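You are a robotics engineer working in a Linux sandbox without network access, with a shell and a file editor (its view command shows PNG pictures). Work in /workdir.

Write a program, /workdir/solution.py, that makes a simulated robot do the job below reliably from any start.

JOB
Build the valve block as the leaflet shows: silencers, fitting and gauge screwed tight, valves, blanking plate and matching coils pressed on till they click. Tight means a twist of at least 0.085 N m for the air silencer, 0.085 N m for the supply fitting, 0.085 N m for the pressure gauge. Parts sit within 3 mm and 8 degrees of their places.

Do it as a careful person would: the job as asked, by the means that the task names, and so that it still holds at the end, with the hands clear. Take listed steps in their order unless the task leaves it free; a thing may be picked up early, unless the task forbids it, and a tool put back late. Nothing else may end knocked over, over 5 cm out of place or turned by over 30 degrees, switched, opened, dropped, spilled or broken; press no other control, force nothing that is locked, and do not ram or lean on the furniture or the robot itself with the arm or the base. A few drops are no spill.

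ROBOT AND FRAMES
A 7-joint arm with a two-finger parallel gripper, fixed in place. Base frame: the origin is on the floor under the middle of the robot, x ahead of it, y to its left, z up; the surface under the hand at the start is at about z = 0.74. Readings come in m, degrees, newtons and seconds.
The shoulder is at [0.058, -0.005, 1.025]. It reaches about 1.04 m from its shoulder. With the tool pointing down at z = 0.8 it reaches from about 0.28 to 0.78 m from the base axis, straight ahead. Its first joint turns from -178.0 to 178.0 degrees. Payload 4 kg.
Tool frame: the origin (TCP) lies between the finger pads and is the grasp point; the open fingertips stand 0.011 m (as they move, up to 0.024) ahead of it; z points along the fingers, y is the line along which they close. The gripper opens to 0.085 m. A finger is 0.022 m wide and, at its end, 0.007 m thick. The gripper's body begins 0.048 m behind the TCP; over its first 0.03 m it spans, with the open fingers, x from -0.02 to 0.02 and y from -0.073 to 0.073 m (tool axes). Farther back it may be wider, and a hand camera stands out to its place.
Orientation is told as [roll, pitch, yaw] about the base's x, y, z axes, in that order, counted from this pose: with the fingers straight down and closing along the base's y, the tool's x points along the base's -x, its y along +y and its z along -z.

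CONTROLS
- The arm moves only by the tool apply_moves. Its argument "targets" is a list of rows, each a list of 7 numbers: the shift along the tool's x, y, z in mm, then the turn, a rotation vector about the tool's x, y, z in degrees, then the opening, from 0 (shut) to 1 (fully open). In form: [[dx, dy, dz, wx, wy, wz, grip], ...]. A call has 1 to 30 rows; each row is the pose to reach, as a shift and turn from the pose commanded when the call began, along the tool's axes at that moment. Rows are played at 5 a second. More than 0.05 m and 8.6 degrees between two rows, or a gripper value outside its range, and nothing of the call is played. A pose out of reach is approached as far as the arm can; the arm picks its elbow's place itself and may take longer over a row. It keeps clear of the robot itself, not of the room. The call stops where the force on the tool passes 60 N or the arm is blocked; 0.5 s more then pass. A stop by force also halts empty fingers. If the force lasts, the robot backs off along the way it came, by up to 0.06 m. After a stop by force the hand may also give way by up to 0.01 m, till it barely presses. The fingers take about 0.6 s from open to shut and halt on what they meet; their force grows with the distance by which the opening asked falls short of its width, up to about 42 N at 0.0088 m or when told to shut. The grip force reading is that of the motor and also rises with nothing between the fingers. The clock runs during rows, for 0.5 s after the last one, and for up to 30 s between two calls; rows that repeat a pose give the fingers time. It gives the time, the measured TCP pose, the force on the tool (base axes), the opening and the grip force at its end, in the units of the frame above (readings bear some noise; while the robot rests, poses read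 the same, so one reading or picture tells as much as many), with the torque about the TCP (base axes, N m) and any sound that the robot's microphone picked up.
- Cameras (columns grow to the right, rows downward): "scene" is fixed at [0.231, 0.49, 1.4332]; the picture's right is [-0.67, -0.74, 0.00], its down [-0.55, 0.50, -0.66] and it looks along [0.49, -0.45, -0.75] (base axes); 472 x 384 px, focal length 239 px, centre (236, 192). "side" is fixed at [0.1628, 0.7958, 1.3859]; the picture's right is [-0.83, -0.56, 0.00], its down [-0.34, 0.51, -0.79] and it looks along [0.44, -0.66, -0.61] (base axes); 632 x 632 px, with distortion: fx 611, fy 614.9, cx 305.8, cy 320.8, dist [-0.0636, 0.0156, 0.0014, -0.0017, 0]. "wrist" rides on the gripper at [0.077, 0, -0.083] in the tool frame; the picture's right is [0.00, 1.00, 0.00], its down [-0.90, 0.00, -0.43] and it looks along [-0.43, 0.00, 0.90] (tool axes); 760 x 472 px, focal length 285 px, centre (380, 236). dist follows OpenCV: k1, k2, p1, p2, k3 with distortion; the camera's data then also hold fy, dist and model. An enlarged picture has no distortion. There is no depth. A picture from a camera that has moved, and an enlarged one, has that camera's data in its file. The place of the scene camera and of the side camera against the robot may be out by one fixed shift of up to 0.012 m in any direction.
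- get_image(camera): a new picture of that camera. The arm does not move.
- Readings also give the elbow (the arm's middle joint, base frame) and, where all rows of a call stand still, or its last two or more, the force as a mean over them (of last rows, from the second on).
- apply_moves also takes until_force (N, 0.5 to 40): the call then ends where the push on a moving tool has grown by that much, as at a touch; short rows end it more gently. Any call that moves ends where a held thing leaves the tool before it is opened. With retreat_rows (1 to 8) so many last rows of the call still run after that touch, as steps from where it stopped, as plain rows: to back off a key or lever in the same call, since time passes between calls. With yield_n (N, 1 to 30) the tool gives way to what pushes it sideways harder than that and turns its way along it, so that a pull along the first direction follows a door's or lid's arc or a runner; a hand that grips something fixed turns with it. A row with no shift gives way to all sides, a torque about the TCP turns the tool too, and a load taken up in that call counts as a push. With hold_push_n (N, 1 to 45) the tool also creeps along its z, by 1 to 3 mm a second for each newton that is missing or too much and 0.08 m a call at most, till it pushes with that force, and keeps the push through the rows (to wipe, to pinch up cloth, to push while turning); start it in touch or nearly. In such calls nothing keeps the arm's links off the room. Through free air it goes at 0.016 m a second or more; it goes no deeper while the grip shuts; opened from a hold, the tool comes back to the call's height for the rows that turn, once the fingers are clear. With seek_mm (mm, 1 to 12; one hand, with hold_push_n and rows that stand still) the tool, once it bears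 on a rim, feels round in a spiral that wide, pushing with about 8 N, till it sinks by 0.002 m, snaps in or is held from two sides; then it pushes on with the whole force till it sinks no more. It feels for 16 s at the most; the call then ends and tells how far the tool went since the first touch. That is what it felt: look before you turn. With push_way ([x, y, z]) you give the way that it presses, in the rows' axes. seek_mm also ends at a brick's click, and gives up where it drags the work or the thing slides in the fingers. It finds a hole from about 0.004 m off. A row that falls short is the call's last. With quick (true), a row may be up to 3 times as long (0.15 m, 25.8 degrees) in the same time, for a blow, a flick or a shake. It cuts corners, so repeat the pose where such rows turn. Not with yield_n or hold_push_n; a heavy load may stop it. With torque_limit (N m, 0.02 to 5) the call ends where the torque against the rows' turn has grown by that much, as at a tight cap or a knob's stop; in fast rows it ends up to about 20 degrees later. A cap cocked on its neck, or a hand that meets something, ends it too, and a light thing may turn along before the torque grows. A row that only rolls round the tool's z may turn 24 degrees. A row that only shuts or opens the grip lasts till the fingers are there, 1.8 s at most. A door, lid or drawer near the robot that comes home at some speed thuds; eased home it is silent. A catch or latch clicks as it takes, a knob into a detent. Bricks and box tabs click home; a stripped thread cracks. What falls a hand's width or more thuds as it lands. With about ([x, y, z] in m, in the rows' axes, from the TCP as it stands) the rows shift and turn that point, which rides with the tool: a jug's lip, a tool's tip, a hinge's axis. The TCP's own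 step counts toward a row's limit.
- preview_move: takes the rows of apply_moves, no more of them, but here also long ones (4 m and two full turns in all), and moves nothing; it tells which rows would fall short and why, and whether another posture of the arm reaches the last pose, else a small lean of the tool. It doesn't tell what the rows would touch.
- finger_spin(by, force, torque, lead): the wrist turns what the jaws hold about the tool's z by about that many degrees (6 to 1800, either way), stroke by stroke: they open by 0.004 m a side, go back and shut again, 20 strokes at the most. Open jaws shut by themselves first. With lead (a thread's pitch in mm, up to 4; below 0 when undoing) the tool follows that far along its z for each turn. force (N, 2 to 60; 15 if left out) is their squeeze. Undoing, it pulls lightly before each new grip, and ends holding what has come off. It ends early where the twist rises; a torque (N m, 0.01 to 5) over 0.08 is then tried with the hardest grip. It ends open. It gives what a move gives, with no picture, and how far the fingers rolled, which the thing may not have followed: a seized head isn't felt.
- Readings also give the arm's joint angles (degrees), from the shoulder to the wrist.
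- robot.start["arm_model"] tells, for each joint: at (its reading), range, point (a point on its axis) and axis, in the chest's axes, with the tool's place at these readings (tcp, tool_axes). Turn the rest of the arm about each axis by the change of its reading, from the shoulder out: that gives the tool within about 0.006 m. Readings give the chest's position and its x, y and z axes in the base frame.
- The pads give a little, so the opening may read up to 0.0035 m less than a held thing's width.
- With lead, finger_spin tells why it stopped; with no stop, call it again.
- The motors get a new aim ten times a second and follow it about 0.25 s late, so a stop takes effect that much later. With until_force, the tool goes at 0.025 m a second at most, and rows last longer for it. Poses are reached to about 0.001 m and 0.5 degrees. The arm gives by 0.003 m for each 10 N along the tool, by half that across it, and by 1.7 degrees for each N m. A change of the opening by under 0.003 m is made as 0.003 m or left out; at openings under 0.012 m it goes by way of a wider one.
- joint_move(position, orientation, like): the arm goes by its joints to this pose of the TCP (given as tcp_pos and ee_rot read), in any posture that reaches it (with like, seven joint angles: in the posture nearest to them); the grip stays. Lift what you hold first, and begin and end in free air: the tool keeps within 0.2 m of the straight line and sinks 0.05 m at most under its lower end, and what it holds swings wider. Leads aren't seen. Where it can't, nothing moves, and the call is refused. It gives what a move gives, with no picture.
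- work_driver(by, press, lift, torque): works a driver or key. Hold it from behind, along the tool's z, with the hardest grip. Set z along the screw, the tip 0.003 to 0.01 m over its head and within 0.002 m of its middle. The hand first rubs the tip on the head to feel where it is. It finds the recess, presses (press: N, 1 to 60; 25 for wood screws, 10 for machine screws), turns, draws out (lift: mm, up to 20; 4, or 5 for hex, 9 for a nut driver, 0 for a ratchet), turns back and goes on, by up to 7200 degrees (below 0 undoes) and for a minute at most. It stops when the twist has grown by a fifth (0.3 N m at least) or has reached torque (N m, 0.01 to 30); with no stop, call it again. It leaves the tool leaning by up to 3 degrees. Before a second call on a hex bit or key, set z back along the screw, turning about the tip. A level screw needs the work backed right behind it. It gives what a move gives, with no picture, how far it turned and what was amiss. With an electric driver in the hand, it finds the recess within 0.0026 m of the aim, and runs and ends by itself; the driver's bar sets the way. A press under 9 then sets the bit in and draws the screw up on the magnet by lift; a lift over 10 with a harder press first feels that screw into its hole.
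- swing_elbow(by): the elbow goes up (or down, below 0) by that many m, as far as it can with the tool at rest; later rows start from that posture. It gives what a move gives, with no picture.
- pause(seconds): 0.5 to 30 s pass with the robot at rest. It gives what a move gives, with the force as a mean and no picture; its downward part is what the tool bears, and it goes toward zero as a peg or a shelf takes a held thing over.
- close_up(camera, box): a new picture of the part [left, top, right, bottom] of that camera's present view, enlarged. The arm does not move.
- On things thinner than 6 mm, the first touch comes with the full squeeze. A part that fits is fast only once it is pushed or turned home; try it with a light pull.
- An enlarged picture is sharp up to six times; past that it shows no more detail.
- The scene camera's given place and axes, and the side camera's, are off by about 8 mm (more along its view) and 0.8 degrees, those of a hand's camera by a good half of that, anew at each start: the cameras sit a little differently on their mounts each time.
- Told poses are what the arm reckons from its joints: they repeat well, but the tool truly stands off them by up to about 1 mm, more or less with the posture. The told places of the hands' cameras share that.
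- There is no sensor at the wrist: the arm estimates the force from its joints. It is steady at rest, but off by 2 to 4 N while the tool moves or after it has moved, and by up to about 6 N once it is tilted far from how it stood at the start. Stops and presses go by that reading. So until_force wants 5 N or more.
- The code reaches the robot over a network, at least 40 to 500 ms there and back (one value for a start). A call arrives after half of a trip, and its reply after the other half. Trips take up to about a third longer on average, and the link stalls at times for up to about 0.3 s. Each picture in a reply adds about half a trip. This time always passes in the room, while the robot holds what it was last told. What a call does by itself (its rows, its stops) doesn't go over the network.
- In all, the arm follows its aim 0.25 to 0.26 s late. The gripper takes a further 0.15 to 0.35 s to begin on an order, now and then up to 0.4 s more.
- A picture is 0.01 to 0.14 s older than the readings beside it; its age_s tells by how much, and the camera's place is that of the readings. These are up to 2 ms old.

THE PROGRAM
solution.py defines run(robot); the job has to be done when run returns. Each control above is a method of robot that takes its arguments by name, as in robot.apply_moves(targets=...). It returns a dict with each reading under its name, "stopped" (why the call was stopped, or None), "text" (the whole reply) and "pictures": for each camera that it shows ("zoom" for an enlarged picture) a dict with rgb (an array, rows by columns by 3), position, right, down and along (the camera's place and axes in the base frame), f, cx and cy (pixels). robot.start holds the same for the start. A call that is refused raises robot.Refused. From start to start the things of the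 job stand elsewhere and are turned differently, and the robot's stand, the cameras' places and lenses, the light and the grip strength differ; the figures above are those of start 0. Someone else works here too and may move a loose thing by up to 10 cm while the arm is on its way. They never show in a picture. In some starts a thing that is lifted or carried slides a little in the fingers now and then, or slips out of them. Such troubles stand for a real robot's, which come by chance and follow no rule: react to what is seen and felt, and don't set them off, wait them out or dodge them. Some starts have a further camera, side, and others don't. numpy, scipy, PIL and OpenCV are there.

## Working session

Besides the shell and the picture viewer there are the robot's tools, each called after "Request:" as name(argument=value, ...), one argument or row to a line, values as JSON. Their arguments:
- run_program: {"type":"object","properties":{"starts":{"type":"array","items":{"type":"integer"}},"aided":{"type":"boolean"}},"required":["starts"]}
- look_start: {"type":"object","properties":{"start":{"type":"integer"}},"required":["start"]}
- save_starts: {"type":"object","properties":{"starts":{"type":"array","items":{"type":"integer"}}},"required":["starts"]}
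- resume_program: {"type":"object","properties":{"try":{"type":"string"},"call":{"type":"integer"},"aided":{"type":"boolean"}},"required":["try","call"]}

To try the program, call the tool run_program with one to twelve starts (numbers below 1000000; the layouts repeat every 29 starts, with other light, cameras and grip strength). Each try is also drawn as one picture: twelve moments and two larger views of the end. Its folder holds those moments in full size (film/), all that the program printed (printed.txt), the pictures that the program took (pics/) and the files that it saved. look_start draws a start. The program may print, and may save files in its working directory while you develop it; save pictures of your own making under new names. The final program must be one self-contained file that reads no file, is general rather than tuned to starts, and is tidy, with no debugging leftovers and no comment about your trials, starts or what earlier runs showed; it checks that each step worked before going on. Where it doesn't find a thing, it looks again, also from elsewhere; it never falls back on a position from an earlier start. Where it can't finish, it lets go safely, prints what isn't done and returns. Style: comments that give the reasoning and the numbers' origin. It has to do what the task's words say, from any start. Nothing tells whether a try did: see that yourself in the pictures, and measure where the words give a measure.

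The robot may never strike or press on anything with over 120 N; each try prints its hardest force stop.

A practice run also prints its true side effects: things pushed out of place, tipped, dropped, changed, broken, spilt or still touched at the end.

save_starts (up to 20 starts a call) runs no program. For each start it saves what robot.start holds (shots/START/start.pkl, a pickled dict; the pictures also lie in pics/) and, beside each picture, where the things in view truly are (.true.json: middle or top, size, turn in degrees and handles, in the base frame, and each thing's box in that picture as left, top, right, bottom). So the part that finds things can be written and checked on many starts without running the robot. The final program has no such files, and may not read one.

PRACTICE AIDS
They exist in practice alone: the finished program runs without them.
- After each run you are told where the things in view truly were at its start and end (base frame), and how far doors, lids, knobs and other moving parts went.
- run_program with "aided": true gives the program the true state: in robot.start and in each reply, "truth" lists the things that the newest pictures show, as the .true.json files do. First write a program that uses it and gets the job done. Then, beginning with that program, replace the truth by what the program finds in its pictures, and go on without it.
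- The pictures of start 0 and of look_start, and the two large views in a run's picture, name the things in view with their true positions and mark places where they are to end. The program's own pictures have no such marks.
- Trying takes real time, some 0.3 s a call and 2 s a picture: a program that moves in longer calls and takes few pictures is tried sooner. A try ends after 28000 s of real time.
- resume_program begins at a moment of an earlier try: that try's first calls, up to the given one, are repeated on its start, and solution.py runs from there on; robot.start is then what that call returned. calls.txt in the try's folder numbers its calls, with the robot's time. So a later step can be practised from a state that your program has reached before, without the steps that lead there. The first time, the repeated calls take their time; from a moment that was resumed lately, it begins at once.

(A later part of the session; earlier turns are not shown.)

```bash
cd /workdir && cat src/30_camera.py src/40_fit.py
```

```text
# ---------------------------------------------------------------- the wrist camera

# Where the robot takes the wrist camera to sit (right, down, along and place, in the tool frame).
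_TILT = 25.5 * DEG
MOUNT = pose(np.array([[0, 1, 0], [-math.cos(_TILT), 0, -math.sin(_TILT)], [-math.sin(_TILT), 0, math.cos(_TILT)]]).T,
             (0.077, 0, -0.0815))


class Camera:
    """Takes wrist pictures.  `fix` is how the camera really sits against its told place."""

    def __init__(self, arm):
        self.arm, self.world = arm, arm.world
        self.fix = np.eye(4)
        self.bench_colour = None
        first = arm.robot.start["pictures"]["wrist"]
        self.f, self.centre = first["f"], np.array([first["cx"], first["cy"]])
        self.size = np.array(first["rgb"].shape[1::-1])

    def take(self, box=None):
        if box is None:
            picture = self.arm.ask("get_image", camera="wrist")["pictures"]["wrist"]
        else:
            picture = self.arm.ask("close_up", camera="wrist", box=[int(round(v)) for v in box])["pictures"]["zoom"]
        log_picture(self, picture)  # DEV
        return View(self, picture, self.arm.width)

    def take_of(self, points, border=8 * MM):
        """An enlarged picture that shows these points and a border round them."""
        local = carry(inverse(self.arm.T @ MOUNT @ self.fix), points)
        pixels = local[:, :2] / local[:, 2:] * self.f + self.centre
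        low, high = pixels.min(0), pixels.max(0)
        zoom = np.clip((self.size / (high - low + 2 * border * self.f / local[:, 2].min())).min(), 1, 6)
        half = self.size / zoom / 2
        middle = np.clip((low + high) / 2, half, self.size - half)
        return self.take([*(middle - half), *(middle + half)])

    def cover(self, points, detail=0.6 * MM, overlap=0.04):
        """Enlarged pictures, a pixel to `detail`, that together show those of the points that are in sight."""
        local = carry(inverse(self.arm.T @ MOUNT @ self.fix), points)
        pixels = local[:, :2] / np.maximum(local[:, 2:], MM) * self.f + self.centre
        keep = ((pixels > 0) & (pixels < self.size)).all(1) & ~self.world.hidden(carry(self.arm.T, MOUNT[:3, 3]), points)
        if not keep.any():
            return []
        pixels, scale = pixels[keep], self.f / np.median(local[keep, 2])
        window, margin = self.size * min(1, detail * scale), overlap * scale / 2
        low, high = pixels.min(0) - margin, pixels.max(0) + margin
        counts = np.ceil((high - low - 2 * margin) / (window - 2 * margin) - 0.1).clip(1).astype(int)
        lines = [np.linspace(a + w / 2, b - w / 2, n) if n > 1 else [(a + b) / 2] for a, b, w, n in zip(low, high, window, counts)]
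        views = []
        for middle in np.clip(list(itertools.product(*lines)), window / 2, self.size - window / 2):
            inside = (np.abs(pixels - middle) < window / 2 - margin).all(1)
            if inside.sum() > 0.02 * keep.sum():
                views.append(self.take([*(middle - window / 2), *(middle + window / 2)]))
                pixels = pixels[~inside]
        return views

    def stance(self, target, eye, heading, ray=8 * DEG):
        """The tool pose that puts the camera at `eye` and shows `target` clear of the fingers.

        They hide the picture from 33 degrees off the tool's z; `ray` is the target's angle.
        `heading` turns the hand about the line of sight (the camera's side of the hand, from above).
        """
        sight = unit(target - eye)
        side = np.array([math.cos(heading), math.sin(heading), 0])
        side = unit(side - sight * (side @ sight))
        R = np.c_[side, np.cross(sight, side), sight] @ turn(Y, ray)
        return pose(R, eye - R @ MOUNT[:3, 3])

    def look_at(self, target, distance, sight=-Z, ignore=(), unlike=(), headings=None, size=0.02):
        """Bring the camera to see `target` about along `sight`, but not along any of `unlike`."""
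        choices = []
        sights = [sight] + [turn(Z, a * DEG) @ turn(Y, t * DEG) @ -Z for t in (15, 30, 45) for a in range(0, 360, 45)]
        for line in sights:
            cost = 3 * angle_between(line, sight) + 6 * sum(max(0, 0.6 - angle_between(line, u)) for u in unlike)
            choices += [(cost + 8 * extra, line, distance + extra) for extra in (0, 0.06, 0.15)]
        spots = target + size * np.array([0 * X, X, -X, Y, -Y])
        best = None
        for cost, line, length in sorted(choices, key=lambda c: c[0]):
            if best and cost > best[0] - 0.5:
                break
            eye = target - unit(line) * length
            cost += 4 * self.world.hidden(eye, spots, ignore).mean()
            for heading in np.arange(0, 360, 30) * DEG if headings is None else headings:
                T = self.stance(target, eye, heading)
                rough = self.arm.kin.postures(T, self.arm.q)
                if rough and (best is None or cost + rough[0][0] < best[0]) and self.world.hand_room(T, self.arm.width) > 0.02:
                    found = self.arm.posture(T)
                    if found:
                        best = (cost + found[0], T, found[1], line)
        if best is None:
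            raise Trouble("no place to look from")
        try:
            self.arm.travel(best[1], best[2])
        except Refusal:     # that posture is now ruled out
            return self.look_at(target, distance, sight, ignore, unlike, headings, size)
        return best[3]


class View:
    """One wrist picture with its camera."""

    def __init__(self, camera, picture, width):
        self.camera, self.width = camera, width
        self.held, self.hold = camera.arm.held, camera.arm.hold
        self.rgb, self.f = picture["rgb"], picture["f"]
        self.centre = np.array([picture["cx"], picture["cy"]]) - 0.5        # pixel middles lie at halves
        axes = np.array([picture["right"], picture["down"], picture["along"]]).T
        self.told = pose(nearest_rotation(axes), picture["position"])
        self.tool = self.told @ inverse(MOUNT)      # steadier than the tool's own reading
        self.cache = {}

    @property
    def T(self):
        return self.told @ self.camera.fix

    @property
    def eye(self):
        return self.T[:3, 3]

    def project(self, points):
        T = self.T
        local = (points - T[:3, 3]) @ T[:3, :3]
        return local[..., :2] / np.maximum(local[..., 2:], MM) * self.f + self.centre

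    def on_plane(self, pixels, z):
        """Where the pixels' rays meet a level plane."""
        rays = np.c_[(np.reshape(pixels, (-1, 2)) - self.centre) / self.f, np.ones(np.size(pixels) // 2)] @ self.T[:3, :3].T
        return self.eye + rays * (z - self.eye[2]) / np.minimum(rays[:, 2:], -1e-3)

    def shows(self, pixels, border=0):
        return ((pixels >= border) & (pixels <= np.array(self.rgb.shape[1::-1]) - 1 - border)).all(-1)

    def sample(self, image, pixels):
        """An image's values at the pixels, from 0 to 1.  Images are kept as whole numbers to save memory."""
        pixels = pixels.astype(np.float32)
        values = cv2.remap(image, pixels[..., 0], pixels[..., 1], cv2.INTER_LINEAR)
        return values / np.float32(np.iinfo(image.dtype).max)

    def mask(self, value):
        return np.full(self.rgb.shape[:2], value, np.uint8)

    def draw(self, mask, points, value):
        """Fill the convex outline that the points have in the picture (to 1/16 pixel)."""
        corners = np.clip(self.project(points) * 16, -1e6, 1e6).astype(np.int32)
        cv2.fillConvexPoly(mask, cv2.convexHull(corners), value, shift=4)

    def tones(self):
        """The picture, smoothed and with dark tones spread out so that black things keep edges."""
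        if "tones" not in self.cache:
            self.cache["tones"] = cv2.GaussianBlur((np.sqrt(self.rgb / 255) * 65535).astype(np.uint16), (0, 0), 0.9)
        return self.cache["tones"]

    def sharp(self):
        """How much of each pixel's surroundings lies on a sharp edge; grain and shadows stay under 0.02 a pixel."""
        if "sharp" not in self.cache:
            tones = self.tones() / np.float32(65535)
            slope = np.hypot(cv2.Sobel(tones, -1, 1, 0), cv2.Sobel(tones, -1, 0, 1)).max(2) / 8
            self.cache["sharp"] = cv2.blur((np.clip(slope / 0.015 - 1, 0, 1) * 255).astype(np.uint8), (3, 3))
        return self.cache["sharp"]

    def paints(self):
        """For each paint, how much each pixel looks like it.

        Colours are taken against the bench's, which takes out the camera's cast.  Each limit lies
        midway between what the paint and the nearest other surface show.
        """
        if "paints" not in self.cache:
            rgb = cv2.GaussianBlur(self.rgb.astype(np.float32), (0, 0), 0.7) / self.camera.bench_colour.astype(np.float32)
            r, g, b = np.moveaxis(rgb, 2, 0)
            top = np.maximum(np.maximum(r, g), b) + 8

            def above(value, limit, width):
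                return np.clip((value - limit) / width + 0.5, 0, 1)

            beige = 1 - above(np.maximum(np.abs(r - g), np.abs(b - g)) / top, 0.08, 0.05)
            lit = g[(beige > 0.5) & (g > 40)]
            level = float(np.median(lit)) if lit.size > 2000 else 110.0
            paints = {"blue": above((b - r) / top, 0.47, 0.2), "red": above((r - g - np.abs(g - b)) / top, 0.2, 0.12),
                      "gold": above((g - b) / top, 0.22, 0.14)}
            plain = paints["plain"] = 1 - np.max(list(paints.values()), axis=0)
            paints["black"] = plain * (1 - above(top / level, 0.42, 0.16))
            paints["bench"] = beige * (1 - paints["black"])
            paints["chrome"] = plain * (1 - beige) * (1 - paints["black"])
            self.cache["paints"] = {paint: (image * 255).astype(np.uint8) for paint, image in paints.items()}
        return self.cache["paints"]

    def clear(self):
        """A mask of where the picture is not hidden by the hand."""
        mask = self.mask(255)
        hand = Hand.at(self.width)
        for solid in hand.pads + hand.links:
            for shift in (-3 * MM * X, 3 * MM * X, 3 * MM * Z):
                self.draw(mask, carry(self.tool, solid.corners + shift), 0)
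        return mask

    def hidden(self, points, ignore=()):
        """Which points are outside the picture, or behind the hand or a known thing."""
        hidden = ~self.shows(self.project(points), 2) | self.camera.world.hidden(self.eye, points, ignore)
        hand, back = Hand.at(self.width), inverse(self.tool)
        eye, local = carry(back, self.eye), carry(back, points)
        if self.held and self.held not in ignore:
            for solid in self.camera.world.shape(self.held).solids:
                hidden |= solid.hides(carry(inverse(self.hold), eye), carry(inverse(self.hold), local))
        if (local[:, 0] - eye[0] < -0.45 * (local[:, 2] - eye[2])).any():       # no finger lies within 24 degrees of z
            for solid in hand.pads + hand.links:
                hidden |= solid.hides(eye, local)
        return hidden


# ---------------------------------------------------------------- fitting shapes to pictures

def leeway(across, height, tilt, yaw):
    """How far a pose may be off (mm and degrees), in the form that `fit` takes."""
    return np.array([across * MM, across * MM, height * MM, tilt * DEG, tilt * DEG, yaw * DEG])


FLAT = leeway(20, 0.2, 0.05, 10)        # a block that lies on the bench
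LOOSE = leeway(20, 8, 15, 20)           # a part that may lean on something


class Guess:
    """A thing's pose, in the base frame or, for a held part, in the tool frame."""

    def __init__(self, name, T, sigma, in_hand=False):
        self.name, self.shape = name, SHAPES[World.kind(name)]
        self.T, self.sigma, self.in_hand = T, sigma, in_hand
        self.moved = np.zeros(6)
        self.support = 0.0      # the share of its outline that lies on edges in the pictures
        self.score = 0.0
        self.seen = 0.0         # the share of its outline that is in sight

    def placed(self, view):
        return view.tool @ self.T if self.in_hand else self.T

    def step(self, by):
        middle, R = carry(self.T, self.shape.middle), turn(by[3:], 1)
        self.T = pose(R, middle + by[:3] - R @ middle) @ self.T
        self.moved = self.moved + by


def visible_edges(shape, T, eye):
    """Points on the edges that face the eye, with their outward normals across the line of sight."""
    eye = carry(inverse(T), eye)
    points, tangents, a, b = np.split(shape.edges, 4, axis=1)
    rays = unit(points - eye)
    front_a, front_b = (a * rays).sum(1) < 0, (b * rays).sum(1) < 0
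    outline = front_a != front_b
    keep = np.flatnonzero(outline | (front_a & front_b & (shape.is_rim | ((a * b).sum(1) < 0.75))))
    normals = unit(np.cross(rays[keep], tangents[keep]))
    normals *= np.sign((normals * (a + b)[keep]).sum(1, keepdims=True) + 1e-9)
    beside = points[keep] + 0.3 * MM * (normals - rays[keep])
    free = np.ones(len(keep), bool)
    for i, solid in enumerate(shape.solids):
        free &= ~solid.hides(eye, beside) | (shape.owner[keep] == i)
    keep, normals = keep[free], normals[free]
    corner = (a + b)[keep]
    points = points[keep] + shape.rounding[keep] * (np.where(outline[keep, None], normals, unit(corner)) - corner)
    return carry(T, points), normals @ T[:3, :3].T, outline[keep], shape.owner[keep]


def match_edges(guess, view, reach):
    """Look for each visible edge point's edge in the picture, up to `reach` to either side.

    Gives the points, their normals, the offsets found, weights, and counts of outline points
    (all, in sight, on an edge).
    """
    shape, T = guess.shape, guess.placed(view)
    points, normals, outline, owner = visible_edges(shape, T, view.eye)
    pixel = np.linalg.norm(carry(T, shape.middle) - view.eye) / view.f
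    reach = max(reach, 2.5 * pixel)
    marked = outline | (owner >= len(shape.solids))
    free = ~view.hidden(np.vstack([points + s * normals for s in (-min(reach, 2 * MM), min(reach, 2 * MM))]),
                        [guess.name]).reshape(2, -1).any(0)
    total = marked.sum()
    if free.sum() < 8:
        return None
    points, normals, outline, owner, marked = (a[free] for a in (points, normals, outline, owner, marked))
    steps = np.linspace(-reach, reach, 2 * min(12, round(2 * reach / pixel)) + 1)
    lines = view.project(points[:, None] + steps[:, None] * normals[:, None])
    along = unit(lines[:, -1] - lines[:, 0])[:, None, ::-1] * [1, -1]
    profile = sum(view.sample(view.tones(), lines + k * along) for k in (-1.5, 0, 1.5)) / 3
    contrast = np.linalg.norm(profile[:, 2:] - profile[:, :-2], axis=2)
    merit = contrast * np.exp(-0.7 * (steps[1:-1] / reach) ** 2)
    for i, solid in enumerate(shape.solids):
        rows = outline & (owner == i)
        if solid.paint in ("blue", "red", "gold", "black") and rows.any():
            # On the outline the paint has to end; this keeps highlights and shadows from catching the fit.
            paint = np.pad(view.sample(view.paints()[solid.paint], lines[rows]), ((0, 0), (2, 2)), "edge")
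            merit[rows] *= 0.25 + np.maximum(0, paint[:, :-6] - paint[:, 6:])
    best, rows = np.clip(merit.argmax(1), 1, merit.shape[1] - 2), np.arange(len(points))
    before, at, after = (contrast[rows, best + k] for k in (-1, 0, 1))
    offsets = steps[1 + best] + (steps[1] - steps[0]) * np.clip((after - before) / (2 * np.maximum(2 * at - before - after, 1e-6)), -1, 1)
    strength = np.clip((at - 0.008) / 0.02, 0, 1)       # the grain alone gives about 0.008
    on_edge = (strength * (np.abs(offsets) < max(0.6 * MM, pixel)))[marked].sum()
    # Neighbouring points share their errors, so each counts as if it were ten times less sure.
    weights = strength * np.where(marked, 1, 0.4) / (10 * max(0.2 * MM, 0.5 * pixel) ** 2)
    return points, normals, offsets, weights, reach, np.array([total, marked.sum(), on_edge])


def fit(guesses, views, reaches=(4, 3, 2, 1.2, 0.8), camera=None):
    """Move the guesses until their edges lie on those in the pictures (Gauss-Newton, reaches in mm).

    With `camera`, its seat on the hand is fitted too; the task puts that within about 5 mm and
    half a degree of the told one.
    """
    size = 6 * len(guesses) + 6
    sigma = np.concatenate([g.sigma for g in guesses] + [leeway(5, 5, 0.5, 0.5) if camera else np.full(6, 1e-9)])
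    for reach in reaches:
        rows = []
        for k, guess in enumerate(guesses):
            counts = np.full(3, 1e-9)
            for view in views:
                found = match_edges(guess, view, reach * MM)
                if found:
                    points, normals, offsets, weights, used, count = found
                    counts += count
                    frame = view.tool[:3, :3] if guess.in_hand else np.eye(3)
                    lever = points - carry(guess.placed(view), guess.shape.middle)
                    J = np.zeros((len(points), size))
                    J[:, 6 * k:6 * k + 6] = np.c_[normals @ frame, np.cross(lever, normals) @ frame]
                    J[:, -6:] = -np.c_[normals @ view.T[:3, :3], np.cross(points - view.eye, normals) @ view.T[:3, :3]]
                    rows.append(np.c_[J, offsets, weights, np.full(len(J), used / 3)])
            guess.seen, guess.support = float(counts[1] / max(counts[0], 1)), float(counts[2] / max(counts[1], 1))
        if not rows:
            return
        rows = np.vstack(rows)
        J, (offsets, weights, scale) = rows[:, :size] * sigma, rows[:, size:].T
        seat = np.r_[camera.fix[:3, 3], rotvec(camera.fix[:3, :3])] if camera else np.zeros(6)
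        moved = np.concatenate([g.moved for g in guesses] + [seat]) / sigma
        x = np.zeros(size)
        for widen in (2, 1.4, 1, 1):
            w = weights / (1 + ((offsets - J @ x) / (scale * widen)) ** 2) ** 2
            x = np.linalg.solve((J.T * w) @ J + np.eye(size), (J.T * w) @ offsets - moved)
        x *= sigma
        for k, guess in enumerate(guesses):
            guess.step(x[6 * k:6 * k + 6])
        if camera:
            camera.fix = camera.fix @ pose(turn(x[-3:], 1), x[-6:-3])


def ways_round(name, T):
    """T, and the turn about the part's axis that is most easily mistaken for it.

    Only the stem tells a valve's ends apart, and a hexagon may show a flat or a corner.
    """
    angle = {"valve": 180, "silencer": 30, "fitting": 30}.get(family(name))
    return [T] + ([T @ flat_pose(0, 0, 0, angle * DEG)] if angle else [])


def best_fit(name, starts, sigma, views, in_hand=False, reaches=(4, 3, 2, 1.2, 0.8, 0.6)):
    """The guess with the most support among fits from several starting poses."""
    turns = 1 if in_hand and family(name) == "valve" else 2       # it cannot turn end for end between the pads
    guesses = [Guess(name, T, sigma, in_hand) for start in starts for T in ways_round(name, start)[:turns]]
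    for guess in guesses:
        fit([guess], views, reaches)
    return max(guesses, key=lambda g: g.support)
```

```bash
cd /workdir && cat src/60_scene.py src/90_job.py
```

```text
# ---------------------------------------------------------------- keeping the world up to date

# In the order in which they are searched for: what is found no longer confuses the smaller ones.
PARTS = ("blue valve", "red valve", "yellow valve", "plate", "gauge", "blue coil", "red coil", "yellow coil",
         "silencer 1", "silencer 2", "fitting")


class Scene:
    """Finds the things on the bench with the wrist camera and writes them into the world."""

    def __init__(self, camera):
        self.camera, self.arm, self.world = camera, camera.arm, camera.world

    def survey(self):
        """Find the bench and what is on it, and the camera's true seat."""
        self.world.poses = {}
        # Until the bench is known, keep above anything that may stand on it.
        self.world.fences = [(box("black", (-2000, 2000), (-2000, 2000), (0, 270)), flat_pose(0, 0, BENCH_Z, 0))]
        wide = []
        for azimuths in ((-20, 15, 50), (75, 0, -50)):
            for azimuth in np.radians(azimuths):
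                out = np.array([math.cos(azimuth), math.sin(azimuth), 0])
                T = self.camera.stance(0.74 * out + BENCH_Z * Z, 0.48 * out + 1.33 * Z, azimuth)
                found = self.arm.posture(T)
                with contextlib.suppress(Refusal):
                    if found:
                        self.arm.travel(T, found[1])
                wide.append(self.camera.take())
            score, bench = find_block("bench", wide, half=1.3, cell=8 * MM)[0]
            if score > 0.4:     # the bench gives 0.5 to 0.6, anything else under 0.35
                break
        else:
            raise Trouble("the bench was not found")
        self.set_bench(bench, wide)
        blocks = [find_block(name, wide, bench.T[:2, 3], 0.65, within=self.world.on_bench)[0][1] for name in BLOCKS]
        fit(blocks, wide, (10, 7, 5, 4))
        self.world.poses.update({g.name: g.T for g in blocks})
        self.world.poses["leaflet"] = find_leaflet(self.world.bench, wide).T
        views = self.scan()
        self.calibrate(blocks, wide + views)
        self.set_bench(bench, wide)
        self.world.poses["leaflet"] = find_leaflet(self.world.bench, wide).T
        self.set_fences()
        self.search(views)

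    def set_fences(self):
        """The partition stands right behind the bench, the packing table with its tall things at its right end."""
        self.world.fences = [(box("black", (-1500, 1500), (250, 400), (0, 1500)), self.world.bench),
                             (box("black", (600, 1500), (-450, 400), (0, 90)), self.world.bench),
                             (box("black", (620, 1500), (50, 400), (0, 280)), self.world.bench)]

    def set_bench(self, bench, views):
        fit([bench], views, (15, 10, 6, 4))
        faces_robot = bench.T[:2, 1] @ bench.T[:2, 3] > 0
        self.world.bench = bench.T if faces_robot else bench.T @ flat_pose(0, 0, 0, math.pi)
        front = carry(self.world.bench, [(x, y, 0) for x in np.arange(-0.5, 0.5, 0.01) for y in np.arange(-0.23, 0, 0.01)])
        colours = np.vstack([v.sample(v.rgb, v.project(front[~v.hidden(front)])[None])[0] for v in views
                             if not v.hidden(front).all()]) + 0.004
        self.camera.bench_colour = np.median(colours / colours[:, 1:2], axis=0)

    def scan(self):
        """Pictures of the whole bench, each spot from two places a quarter of a metre apart."""
        bench, views = self.world.bench, []
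        rear = math.atan2(bench[1, 1], bench[0, 1])
        spots = np.array(list(itertools.product(np.arange(-0.55, 0.56, 0.025), np.arange(-0.25, 0.26, 0.025), [0.01])))
        spots = spots[np.linalg.norm(carry(bench, spots)[:, :2], axis=1) < 1.05]        # farther ones are out of reach
        for x in np.linspace(0.52, -0.52, 5):
            sight = bench[:3, :3] @ unit(np.array([-0.4 * x, 0.2, -1]))
            with contextlib.suppress(Trouble):
                self.camera.look_at(carry(bench, (0.8 * x, -0.06, 0)), 0.5, sight, headings=rear + np.radians([0, -25, 25]))
                views += self.camera.cover(carry(bench, spots[np.abs(spots[:, 0] - x) < 0.29]))
        return views

    def calibrate(self, blocks, views):
        """Fit the camera's seat to the three blocks, seen with the hand turned many ways."""
        manifold = blocks[0]
        sights = []
        for heading in np.radians([-100, 0, 100]) + math.atan2(manifold.T[1, 3], manifold.T[0, 3]):
            with contextlib.suppress(Trouble):
                sights.append(self.camera.look_at(self.world.middle("manifold"), 0.4, unlike=sights, headings=[heading]))
                views.append(self.camera.take_of(carry(manifold.T, manifold.shape.corners)))
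        fit(blocks, views, (12, 8, 6, 4, 3, 2), self.camera)
        # Only the holes tell the manifold's two ends apart.
        ways = [Guess("manifold", manifold.T @ flat_pose(0, 0, 0, yaw), FLAT) for yaw in (0, math.pi)]
        for way in ways:
            fit([way], views, (2, 1.2, 0.8))
        blocks[0] = max(ways, key=lambda g: g.support)
        fit(blocks, views, (2, 1.2, 0.8, 0.8), self.camera)
        log("calibrated", np.r_[self.camera.fix[:3, 3] / MM, rotvec(self.camera.fix[:3, :3]) / DEG].round(2), [round(g.support, 2) for g in ways + blocks])  # DEV
        self.world.poses.update({g.name: g.T for g in blocks})

    def search(self, views):
        """Find all loose parts afresh in these pictures; the doubtful ones get a close look."""
        names = [name for name in PARTS if name not in self.world.fitted and name != self.arm.held]
        for name in names:
            self.world.poses.pop(name, None)
        for look_closely in (False, True):
            for name in names:
                if name not in self.world.poses:
                    guesses = find_part(name, views, self.world.bench[:2, 3], 0.6)
                    if guesses and guesses[0].score > SURE:
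                        self.world.poses[name] = settled(guesses[0], views).T
                    elif look_closely:
                        with contextlib.suppress(Trouble):      # it is looked for again when its turn comes
                            self.confirm_any(name, guesses)

    def views_of(self, spot, half, count=2, ignore=(), distance=0.3):
        """Enlarged pictures of a spot from directions that differ by some 35 degrees."""
        sights, views = [], []
        for _ in range(count):
            sights.append(self.camera.look_at(spot, distance, ignore=ignore, unlike=sights))
            views.append(self.camera.take_of(spot + half * np.array([X, -X, Y, -Y])))
        return views

    def confirm(self, name, T, reach=0.025):
        """Look closely at where a part is thought to be.  Tells whether it is there, and notes its pose."""
        shape = self.world.shape(name)
        spot = carry(T, shape.middle)
        views = self.views_of(spot, shape.radius + reach, ignore=[name], distance=0.3 + reach)
        guesses = find_part(name, views, spot, reach, T)
        if guesses[0].score > LIKELY:
            self.world.poses[name] = settled(guesses[0], views).T
        return guesses[0].score > LIKELY

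    def confirm_any(self, name, guesses):
        return any(self.confirm(name, T) for _, T in distinct([(g.score, g.T) for g in guesses], 4, 0.04, math.pi))

    def locate(self, name):
        """Look closely at a part; where it is not in its place, look round that and then everywhere."""
        world = self.world
        if name in world.poses:
            if self.confirm(name, world.poses[name]):
                return
            spot, reach = world.middle(name), 0.15      # things are moved by up to 10 cm
            guesses = find_part(name, self.views_of(spot, reach + 0.03, ignore=[name], distance=0.45), spot, reach)
            if self.confirm_any(name, [g for g in guesses if g.score > 0.35]):
                return
        self.search(self.scan())
        if name not in world.poses or not self.confirm(name, world.poses[name]):
            raise Trouble(f"the {name} was not found")

    def locate_block(self, name):
        """Measure a block's place afresh, since pushing and screwing shift it.  Gives the pictures taken."""
        world, name = self.world, name if name in BLOCKS else "manifold"
        for reach, count in ((0.02, 1), (0.13, 2)):
            spot, was, size = world.middle(name), world.poses[name], SHAPES[name].radius + reach
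            views = self.views_of(spot, size, count, [name, *world.fitted], 0.33 + reach)
            guesses = [Guess(name, was, FLAT)] + [g for _, g in find_block(name, views, spot, size + 0.01)]
            for guess in guesses:
                fit([guess], views, (6, 4, 3, 2, 1.2, 0.8))
            # Of two poses that look alike, the one that is turned less from the last is the likelier.
            best = max(guesses, key=lambda g: g.support - 0.05 * gap(g.T, was)[1])
            log("block found", name, [round(g.support, 2) for g in guesses], round(best.seen, 2), round(gap(best.T, was)[0] / MM, 1), round(gap(best.T, was)[1] / DEG, 1))  # DEV
            if best.support > (0.65 if count == 1 else 0.5):
                world.move_block(name, best.T)
                return views
        raise Trouble(f"the {name} was not found")

    def sits_right(self, name, block, seat, views):
        """Whether the pictures show the part at `seat` (in the block's frame), to 2 mm and 5 degrees."""
        base = Guess(block, self.world.poses[block], leeway(1.5, 0.3, 0.05, 0.4))
        fit([base], views, (3, 2, 1.2, 0.8))
        goal = base.T @ seat
        is_round = family(name) not in ("valve", "plate")
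        part = best_fit(name, [goal], leeway(0.7, 4, 3, 20 if is_round else 3), views)
        off, askew = gap(same_roll(part.T, goal) if is_round else part.T, goal)
        log("sits", name, len(views), round(base.support, 2), round(base.seen, 2), (base.moved / ([MM] * 3 + [DEG] * 3)).round(1), round(part.support, 2), round(part.seen, 2), ((part.T - goal)[:3, 3] / MM).round(1), round(askew / DEG, 1))  # DEV
        return part.support > 0.5 and off < 2 * MM and askew < 5 * DEG


def settled(guess, views):
    """A part that is within a few degrees and mm of resting plainly, or of standing in a holder, is taken to do so."""
    R, shape = guess.T[:3, :3], guess.shape
    kind = World.kind(guess.name)
    for attitude in attitudes(kind)[:3]:
        up = attitude[2]
        if shape.radius < 0.04:     # a round part rests the same however it is rolled
            up = np.r_[unit(R[2, :2]) * np.hypot(*up[:2]), up[2]]
        if angle_between(R[2], up) < 5 * DEG:
            level = R @ turn(unit(np.cross(up, R[2])), angle_between(up, R[2]))
            middle = carry(guess.T, shape.middle)
            ground = views[0].camera.world.ground(middle[None])[0]
            in_hole = up[2] > 0.99 and ground > 0
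            height = BENCH_Z + ground - in_hole * SHANK - ((shape.corners - shape.middle) @ attitude[2]).min()
            if abs(middle[2] - height) < 3.5 * MM and not (in_hole and ground > 0.02):      # in the manifold it may stand at any depth
                resting = Guess(guess.name, pose(level, np.r_[middle[:2], height] - level @ shape.middle), leeway(20, 0.2, 0.3, 20))
                if rate(resting, views, (2, 1.2, 0.8)).score > guess.score - 0.12:
                    return resting
    return guess


# ---------------------------------------------------------------- the job

def seat(x, y, top):
    """A part's pose on what takes it, from the place (mm) of the hole or stem and the height it rests at."""
    return pose(None, np.array([x, y, top]) * MM)


# The leaflet's steps in their order: part -> (what takes it, its pose on that).  The ports with the
# coloured rings face the front; the valves stand with their stems to the rear.
STATIONS = {"blue": -13, "red": 27, "yellow": 67}
STEPS = {name: ("manifold", seat(x, y, 32 - 8)) for name, x, y in
         [("silencer 1", -110, 26), ("silencer 2", -110, -26), ("fitting", -60, -26), ("gauge", -60, 24),
          *((colour + " valve", x, 0) for colour, x in STATIONS.items()), ("plate", 107, 0)]}
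STEPS.update({colour + " coil": (colour + " valve", seat(0, 22, 38)) for colour in STATIONS})


class Job:
    TRIES = 14      # for each part; up to three are regular moves

    def __init__(self, robot):
        self.world = World()
        self.arm = Arm(robot, self.world)
        self.camera = Camera(self.arm)
        self.scene = Scene(self.camera)
        self.planner = Planner(self.arm)
        self.hands = Hands(self.scene, self.planner)

    def goal(self, name):
        block, on_block = STEPS[name]
        return self.world.poses[block] @ on_block

    def has_entered(self, name):
        """Whether the part already stands in its hole or on its stem."""
        T, goal = self.world.poses[name], self.goal(name)
        off = (T - goal)[:3, 3]
        askew = gap(T, goal)[1] if family(name) == "valve" else angle_between(T[:3, 2], Z)
        return np.hypot(*off[:2]) < 3 * MM and off[2] < travel_in(name, STEPS[name][0]) - MM and askew < 8 * DEG

    def fasten(self, name, move):
        """Carry the held part to its place and screw or press it home."""
        hands = self.hands
        if family(name) in THREADED:        # it drops about 4 mm into the hole before the thread bears
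            hands.screw(name, hands.enter(move, lambda T: hands.height(T) < 6.2 * MM))
        else:
            hands.let_go(name, hands.enter(move, hands.press))
            if not self.arm.clicked:
                raise Trouble(f"the {name} did not click")

    def finish(self, name):
        """Screw or press home a part that already stands in its place."""
        if family(name) not in THREADED:
            return self.hands.press_on_top(name)
        picks, T = self.planner.picks(name, [0]), self.world.poses[name]
        if not picks:
            raise Trouble(f"there is no room to take the {name}")
        self.hands.grip(name, picks[0][1][0], picks[0][2])
        self.hands.screw(name, T)

    def inspect(self, name):
        """Look at a fastened part from where the hand is and from higher up, and if in doubt from two more sides."""
        world, shape = self.world, self.world.shape(name)
        world.poses[name] = self.goal(name)
        world.fitted.append(name)
        try:
            views = [self.camera.take_of(carry(self.goal(name), shape.corners), 0.03)] + self.scene.locate_block("manifold")
            if not self.scene.sits_right(name, *STEPS[name], views):
                views = self.scene.views_of(world.middle(name), shape.radius + 0.05, ignore=[name])
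                if not self.scene.sits_right(name, *STEPS[name], views):
                    raise Trouble(f"the {name} does not sit right")
        except Trouble:
            world.fitted.remove(name)
            raise

    def advance(self, name):
        """Look for the part and make one move toward fitting it."""
        block = STEPS[name][0]
        self.scene.locate(name)
        log("== at", name, self.world.middle(name), round(angle_between(self.world.poses[name][:3, 2], Z) / DEG))  # DEV
        if self.has_entered(name):
            self.finish(name)
        else:
            move = self.planner.next_move(name, self.goal(name), block)
            if move.name != name:       # a neighbour is in the way
                self.scene.locate(move.name)
                move = self.planner.to_bench(move.name, avoid=self.world.middle(name)) or move
            log("== move", move.name, "->", move.block, "cost", round(move.cost, 1), "lean", round(angle_between(move.grasp.tool[:3, 2], -Z) / DEG), "w", round(move.grasp.width / MM), move.destination[:3, 3])  # DEV
            self.hands.pick(move)
            if move.block != block:
                self.hands.put(move)
                if move.block:      # the light holders are easily dragged a few mm
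                    self.scene.locate_block(move.block)
                return
            self.fasten(name, move)
        self.inspect(name)

    def fit_part(self, name):
        troubles, self.planner.tried = 0, []
        for _ in range(self.TRIES):
            try:
                if troubles:        # something round it may not be as it is thought to be
                    self.hands.recover()
                    self.scene.locate_block("manifold")
                    with contextlib.suppress(Trouble):
                        self.scene.locate_block(holder_for(name))
                checkpoint(self, name)  # DEV
                if troubles >= 3:
                    troubles = 1
                    self.scene.search(self.scene.scan())
                self.advance(name)
                troubles = 0
                if name in self.world.fitted:
                    return
            except FAULTS as trouble:
                log_trouble(trouble)  # DEV
                reason, troubles = trouble, troubles + 1
        raise Trouble(f"the {name} could not be fitted" + (f" ({reason})" if troubles else ""))

    def doubtful(self):
        """The parts that do not sit right, seen from three sides and, if need be, from close by."""
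        scene, world = self.scene, self.world
        views = scene.views_of(world.middle("manifold"), 0.12, 3, ["manifold", *world.fitted], 0.4)
        return [name for name in STEPS if not scene.sits_right(name, *STEPS[name], views)
                and not scene.sits_right(name, *STEPS[name], scene.views_of(world.middle(name), 0.07, ignore=[name]))]

    def build(self):
        """Fit the parts in their order, check the whole, and go over what the check finds."""
        for _ in range(2):
            for name in STEPS:
                if name not in self.world.fitted:
                    self.fit_part(name)
            checkpoint(self, "final")  # DEV
            doubtful = self.doubtful()
            log("== final", doubtful)  # DEV
            self.world.fitted = [name for name in self.world.fitted if name not in doubtful]
            if not doubtful:
                return


def run(robot):
    robot = _Resumed(robot) if RESUME else robot  # DEV
    job = Job(robot)
    job.scene.survey = (lambda: restore(job)) if RESUME else job.scene.survey  # DEV
    try:
        try:
            job.scene.survey()
        except FAULTS:
            log_trouble(None)  # DEV
            job.scene.survey()
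        job.build()
    except FAULTS as trouble:
        log_trouble(trouble)  # DEV
        print(f"Giving up: {trouble}.")
        with contextlib.suppress(*FAULTS):
            job.hands.recover()
    missing = [name for name in STEPS if name not in job.world.fitted]
    print("Not done: " + ", ".join(missing) if missing else "The valve block is built.")
```

```bash
cd /workdir && cat src/70_plan.py
```

```text
# ---------------------------------------------------------------- planning grasps and places

# Round parts: width, and how far up the part the pads' middle bears, from above and from the side (mm).
ROUND_GRIPS = {"silencer": (16, 32, 16, 32), "fitting": (18, 23, 20, 19), "gauge": (40, 46, 40, 42), "coil": (25, 17, 25, 17)}
SECOND_GRIPS = {"silencer": (18, 14), "fitting": (20, 14), "gauge": (15, 14), "coil": (25, 9)}      # width and height lower down
STEEP = -0.49       # the fingers are never held flatter than 30 degrees: the hand would meet the bench


def travel_in(name, block):
    """How far a part is put into what takes it; `block` None is the bench.

    The fitting has to be held low, by its hexagon, so it drops the last 3.5 mm into its holder.
    """
    if (name, block) == ("fitting", "fitting holder"):
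        return 4.5 * MM
    return 0 if block is None else 27 * MM if family(name) == "coil" else SHANK


def holder_for(name):
    return "fitting holder" if family(name) in THREADED else "valve holder"


class Grasp:
    """The tool's pose in a part's frame, with the part's width there."""

    def __init__(self, tool, width, cost=0.0):
        self.tool, self.width, self.cost = tool, width, cost
        self.skew = np.eye(4)       # how the closing fingers turn the part
        self.openings = [min(OPEN, width + 12 * MM), width + 7 * MM]        # the second is for tight places

    @classmethod
    def by_tips(cls, tips, approach, closing, width, cost):
        """From the place of the fingertips' middle and the width, both in mm."""
        axes = np.c_[np.cross(closing, approach), closing, approach]
        return cls(pose(axes, tips * MM - approach * fingertip(width * MM)), width * MM, cost)

    def skewed(self, up, degrees):
        """This grasp, made with the fingers askew to the part; pads 22 mm wide need 0.55 mm more for each degree."""
        grasp, R = Grasp(self.tool, self.width, self.cost + 0.04 * abs(degrees)), turn(up, degrees * DEG)
        pivot = carry(self.tool, (fingertip(self.width) - 5 * MM) * Z)
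        grasp.skew = pose(R, pivot - R @ pivot)
        grasp.openings = [opening + 0.55 * MM * abs(degrees) for opening in self.openings]
        return grasp


def grasps(name, T, leans, awkward):
    """The ways to take a part that lies at T: for each direction a list of grasps, deepest first.

    A lean is the angle between the fingers and the part's axis; 0 takes it from its top.  The awkward
    ways, for a part in a corner or far off, have one finger lower than the other or turn the part.
    """
    R, kind = T[:3, :3], family(name)
    skews = (0, -15, 15, -30, 30) if awkward else (0,)
    if kind in ROUND_GRIPS:
        top_width, from_above, side_width, from_side = ROUND_GRIPS[kind]
        if abs(R[2, 2]) > 0.95:
            ways = [(turn(Z, a * DEG) @ Y, top_width, 0, from_side, 0, 0) for a in range(0, 180, 30 if kind != "fitting" else 60)]
        else:
            rolls = (0, -12, 12, -24, 24, -36, 36, -50, 50) if awkward else (0, -20, 20) if kind == "gauge" else (0,)
            stations = [(side_width, from_side)] + ([SECOND_GRIPS[kind]] if awkward else [])
            ways = [(turn(Z, a * DEG) @ unit(np.cross(Z, R[2])), width, 0, z, skew, 0.03 * abs(a))
                    for a in rolls for skew in (skews if abs(a) < 15 else (0,)) for width, z in stations]
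    else:
        from_above = z = 27 if kind == "valve" else 22
        ways = [(X, 20, y, z, skew, 0.015 * abs(y)) for y in (0, -7, 7) for skew in skews] + [(Y, 76, 0, z, 0, 0.3)]
    lowest = travel_in(name, "fitting holder") / MM + 3     # where the 22 mm wide tips still clear the holder
    for (closing, width, y, from_side, skew, cost), lean, sign, flip in itertools.product(ways, leans, (1, -1), (1, -1)):
        approach, axial = turn(closing, sign * lean * DEG) @ -Z, lean in (0, 180)
        if approach @ R[2] < STEEP and not (axial and sign < 0) and (lean == 0 or y == 0):
            tips = (from_side if lean else from_above) - 10 * math.cos(lean * DEG)
            if lean <= 60 and kind != "coil":
                tips = max(tips, lowest + 11 * math.sin(lean * DEG))
            deeper = approach if axial else unit(approach * [1, 1, 0])
            # The tips' lowest corner has to pass a round part's middle by 4 mm, or the fingers ride up over it.
            least = 4 - 11 * abs(math.cos(lean * DEG)) if kind in ROUND_GRIPS else -3
            reaches = (0, -2, -4) if axial else [depth for depth in (6, 4, 2, 1, 0, -1, -2, -3) if depth >= least]
            depths = [Grasp.by_tips(y * Y + tips * Z + depth * deeper, approach, flip * closing, width, cost + 0.025 * k)
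                      for k, depth in enumerate(reaches)]
            yield [grasp.skewed(R[2], skew) for grasp in depths] if skew else depths
    if 90 in leans and (abs(R[2, 2]) < 0.3 if kind in ROUND_GRIPS else abs(R[2, 0]) > 0.8):
        # A lying part can also be taken by its top and bottom, a valve or plate between its pegs.
        low, high = {"valve": (8, 38), "plate": (8, 24)}.get(kind) or (0, SHAPES[World.kind(name)].corners[:, 2].max() / MM)
        down = -unit(R[2] * ([1, 1, 0] if kind in ROUND_GRIPS else X))
        for slant, flip in itertools.product((0, -20, 20, -35, 35, -50, 50), (1, -1)):
            approach = turn(Z, slant * DEG) @ down
            yield [Grasp.by_tips(Z * (low + high) / 2 + down * depth, approach, flip * Z, high - low, 0.8 + 0.1 * (6 - depth))
                   for depth in (6, 4, 2, 0)]


def resting_ways(name, R):
    """(cost, rotation) for the steady ways to rest on the bench that a part at R can be tilted to."""
    kind = family(name)
    if kind in ("valve", "plate"):
        return [(0, turn(Y, a * DEG)) for a in (90, -90)]
    rolls = np.arange(0, 360, 30) * DEG if abs(R[2, 2]) > 0.95 else [math.pi / 2 - math.atan2(R[2, 1], R[2, 0])]
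    lying = [attitudes(World.kind(name))[kind == "coil"] @ turn(Z, roll) for roll in rolls[::3]]
    if kind == "coil":      # on its side it may roll away
        return [(0, np.eye(3))] + [(3, way) for way in lying if R[2, 2] < 0.5]
    return [(0, way) for way in lying]


class Move:
    """One pick and place, with the postures for both."""

    def __init__(self, cost, name, grasp, pick, place, destination, block):
        self.cost, self.name, self.grasp, self.pick, self.place = cost, name, grasp, pick, place
        self.destination, self.block = destination, block       # `block` is what takes the part; None is the bench


class Planner:
    BACK = 45 * MM      # the straight way in and out along the fingers
    HOVER = 12 * MM     # a held part stops this far above what is to take it
    ROOM = 2 * MM       # the least gap round the hand: the arm's 1 mm and as much for the pictures

    def __init__(self, arm):
        self.arm, self.world = arm, arm.world
        self.tried = []     # tool poses used for the present part; a retry is to differ from them

    def room(self, name, tool, grasp):
        """The least gap round the fingers, shut, open and on their way in, and the opening for that.

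        The bench only has to be cleared: the soft arm would take no harm from a touch there.
        """
        world, options = self.world, [(0, grasp.openings[0])]
        if world.hand_room(tool, grasp.width, list(world.poses)) > 0.8 * MM:
            shut = world.hand_room(tool, grasp.width, [name], 0.008, floor=False)
            for opening in grasp.openings:
                room = shut if world.hand_room(tool, opening, list(world.poses)) > MM else 0
                for back in (0, 0.012, 0.028, self.BACK):
                    if room > self.ROOM:
                        room = min(room, world.hand_room(shifted(tool, -back * tool[:3, 2]), opening, [name], 0.008, floor=False))
                options.append((min(room, (opening - grasp.width) / 2 + 2 * MM), opening))
                if room > 5 * MM:
                    break
        return max(options)

    def stand(self, name, T, depths, near=None):
        """(cost, grasps, posture) for holding the part at T by the deepest grasp that has room, or None."""
        if not self.arm.kin.postures(T @ depths[0].tool, self.arm.q):
            return None
        for k, grasp in enumerate(depths):
            tool = T @ grasp.tool
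            room, opening = self.room(name, tool, grasp)
            if room > self.ROOM:
                found = self.arm.posture(tool, [shifted(tool, 0.01 * Z)], near)
                way_in = found and self.arm.kin.reach(shifted(tool, -self.BACK * tool[:3, 2]), found[1])
                if not way_in or self.world.hand_room(way_in[0], opening, [name]) < self.ROOM:
                    return None
                repeats = sum(d < 0.012 and a < 12 * DEG for d, a in (gap(tool, other) for other in self.tried))
                spots = carry(T, self.world.shape(name).middle) + 0.02 * Z + 0.01 * np.array([X, -X, Y, -Y])
                unseen = self.world.hidden(carry(tool, MOUNT[:3, 3]) + 0.02 * Z, spots, [name]).mean()
                cost = 0.5 * found[0] + 100 * (0.008 - room) + 2 * (1 + tool[2, 2]) ** 2 + repeats + 1.5 * unseen
                return cost, depths[k:], found[1]
        return None

    def picks(self, name, leans, awkward=False):
        """(cost, grasps, posture) for each way to take the part from where it is, best first."""
        T, shape, found = self.world.poses[name], self.world.shape(name), []
        for depths in grasps(name, T, leans, awkward):
            first, hand = depths[0], Hand.at(depths[0].openings[0])
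            if (shape.distance(carry(first.skew @ first.tool, hand.points)) - hand.radii).min() > self.ROOM:
                found.append(self.stand(name, T @ first.skew, depths))
        return sorted(filter(None, found), key=lambda f: f[0] + f[1][0].cost)

    def push(self, name):
        """(cost, grasps, posture) for pressing on a part's top with the fingertips, or None; a coil's stem passes between them."""
        top, width = {"valve": (38, 0), "plate": (24, 0), "coil": (26, 12)}[family(name)]
        ways = [[Grasp.by_tips(top * Z, -Z, turn(Z, a * DEG) @ X, width, 0)] for a in range(0, 360, 30)]
        return min(filter(None, (self.stand(name, self.world.poses[name], way) for way in ways)), key=lambda f: f[0], default=None)

    def vacant(self, name, T, ignore):
        """Whether the part has room at T and on its way down there."""
        skin = carry(T, self.world.shape(name).skin)
        return self.world.room(np.vstack([skin, skin + 0.02 * Z]), 0, [name, *ignore], floor=False) > self.ROOM

    def best(self, name, picks, destinations, block, check=None):
        """The cheapest move to one of the (cost, pose) destinations from which `check` gives a way on, or None."""
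        pairs, best, checked = [], None, {}
        for (pick_cost, depths, pick), (place_cost, T) in itertools.product(picks[:40], destinations):
            tool = T @ depths[0].tool
            rough = self.arm.kin.postures(tool, pick) if tool[2, 2] < STEEP else []
            if rough:
                cost = pick_cost + place_cost
                pairs.append((cost + depths[0].cost + 0.5 * rough[0][0] + 2 * (1 + tool[2, 2]) ** 2, cost, depths, pick, T))
        for least, cost, depths, pick, T in sorted(pairs, key=lambda p: p[0])[:300]:
            if best and least > best.cost - 0.1:
                break
            stand = self.stand(name, T, depths, pick) if checked.get(id(T), True) else None
            if stand and (best is None or cost + stand[0] + stand[1][0].cost < best.cost):
                checked[id(T)] = checked.get(id(T)) or not check or bool(self.supposing(name, T, check))
                if checked[id(T)]:
                    best = Move(cost + stand[0] + stand[1][0].cost, name, stand[1][0], pick, stand[2], T, block)
        return best

    def supposing(self, name, T, step):
        """What `step` gives if the part lay at T, or, with None, were not there."""
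        before = dict(self.world.poses)
        self.world.poses = {other: U for other, U in {**before, name: T}.items() if U is not None}
        try:
            return step()
        finally:
            self.world.poses = before

    @staticmethod
    def turned(name, T):
        """A place with all the turns about its axis that make no difference to the part."""
        step = {"valve": 360, "plate": 180}.get(family(name), 30)
        return [T @ flat_pose(0, 0, 0, a * DEG) for a in range(0, 360, step)]

    def to_goal(self, name, goal, block):
        """Straight from where the part is to its place, held from above."""
        picks = self.picks(name, [0]) if self.vacant(name, goal, [block]) else []
        return self.best(name, picks, [(0, T) for T in self.turned(name, goal)], block)

    def to_holder(self, name, then, picks=None):
        """Stand the part in its holder, so that the step `then` becomes possible."""
        if family(name) == "coil":
            return None
        block = holder_for(name)
        holes = SHAPES[block].holes[:, :3]
        picks, destinations = picks or self.picks(name, (0, 15, 30, 38, 45, 52, 60)), []
        for seat in (holes if family(name) in THREADED else (holes[::2] + holes[1::2]) / 2) if picks else ():
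            for yaw in (0, math.pi) if family(name) == "valve" else (0,):
                T = self.world.poses[block] @ flat_pose(*(seat - SHANK * Z), yaw)
                released = shifted(T, (SHANK - travel_in(name, block)) * Z)
                onward = self.vacant(name, T, [block]) and self.supposing(name, T, then)
                if onward:
                    destinations += [(onward.cost, U) for U in self.turned(name, released)]
        return self.best(name, picks, destinations, block)

    def free_spots(self, name, count, avoid):
        """Roomy places on the bench, well in from its edge, at an easy reach and away from the point `avoid`."""
        world, spots = self.world, []
        for point in carry(world.bench, [(x, y, 0.012) for x in np.arange(-0.48, 0.49, 0.02) for y in np.arange(-0.2, 0.1, 0.02)]):
            out = np.linalg.norm((point - self.arm.kin.shoulder)[:2])
            room = world.room(point[None], 0, [name], 0.09, floor=False)
            edge = 0.25 + carry(inverse(world.bench), point)[1]
            if room > 0.6 * world.shape(name).radius + 0.012 and (avoid is None or np.linalg.norm(point - avoid) > 0.13):
                spots.append((12 * (0.09 - room) + 6 * max(0, out - 0.58) + 6 * max(0, 0.09 - edge)
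                              + 0.6 * np.linalg.norm(point - world.middle(name)), point))
        kept = []
        for cost, point in sorted(spots, key=lambda s: s[0]):
            if len(kept) < count and all(np.linalg.norm(point - other) > 0.07 for _, other in kept):
                kept.append((cost, point))
        return kept

    def to_bench(self, name, then=None, picks=None, avoid=None):
        """Lay the part down elsewhere, turned so that the step `then` becomes possible."""
        shape, R = self.world.shape(name), self.world.poses[name][:3, :3]
        leans = (0, 30, 45, 60, 75, 90, 105, 120, 135, 150, 180)
        picks, destinations = picks or self.picks(name, leans) or self.picks(name, leans, awkward=True), []
        spots = self.free_spots(name, 3, avoid) if picks else []
        for (way_cost, way), (cost, point), yaw in itertools.product(resting_ways(name, R), spots, np.arange(0, 360, 30) * DEG):
            height, turned = BENCH_Z - ((shape.corners - shape.middle) @ way[2]).min(), turn(Z, yaw) @ way
            T = pose(turned, np.r_[point[:2], height] - turned @ shape.middle)
            if self.vacant(name, T, []):
                onward = self.supposing(name, T, lambda: self.picks(name, (0, 45)))
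                destinations.append((way_cost + cost + (onward[0][0] if onward else 2), T))
        return self.best(name, picks, destinations, None, then)

    def next_move(self, name, goal, block):
        """The next move that brings a part nearer to its place.

        A part that lies on its side is taken with slanting fingers, stood in its holder and taken again
        from above.  Where there is no room for that, it is first laid down in the open; where it cannot
        be taken at all, a neighbour is moved away.
        """
        def direct():
            return self.to_goal(name, goal, block)

        def upright():
            return direct() or self.to_holder(name, direct)

        move = upright() or self.to_bench(name, upright)
        if move:
            return move
        world, ends = self.world, np.array([self.world.middle(name), goal[:3, 3]])
        loose = [other for other in PARTS if other in world.poses and other not in [name, *world.fitted]]
        for distance, other in sorted((np.linalg.norm(ends - world.middle(other), axis=1).min(), other) for other in loose):
            if distance < 0.15 and self.supposing(other, None, lambda: upright() or self.to_bench(name, upright)):
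                move = self.to_bench(other, avoid=ends[0])
                if move:
                    return move
        move = self.to_bench(name)
        if not move:
            raise Trouble(f"there is no room to take the {name}")
        return move

    def set_down(self, in_holder):
        """A move that frees the hand of what it holds, with the hold as it is, or None."""
        arm, name = self.arm, self.arm.held
        picks = [(0, [Grasp(inverse(arm.hold), arm.held_width)], arm.q)]
        anywhere = Move(0, name, None, None, None, None, None)
        return self.supposing(name, arm.T @ arm.hold, lambda: in_holder and self.to_holder(name, lambda: anywhere, picks)
                              or self.to_bench(name, None, picks))
```

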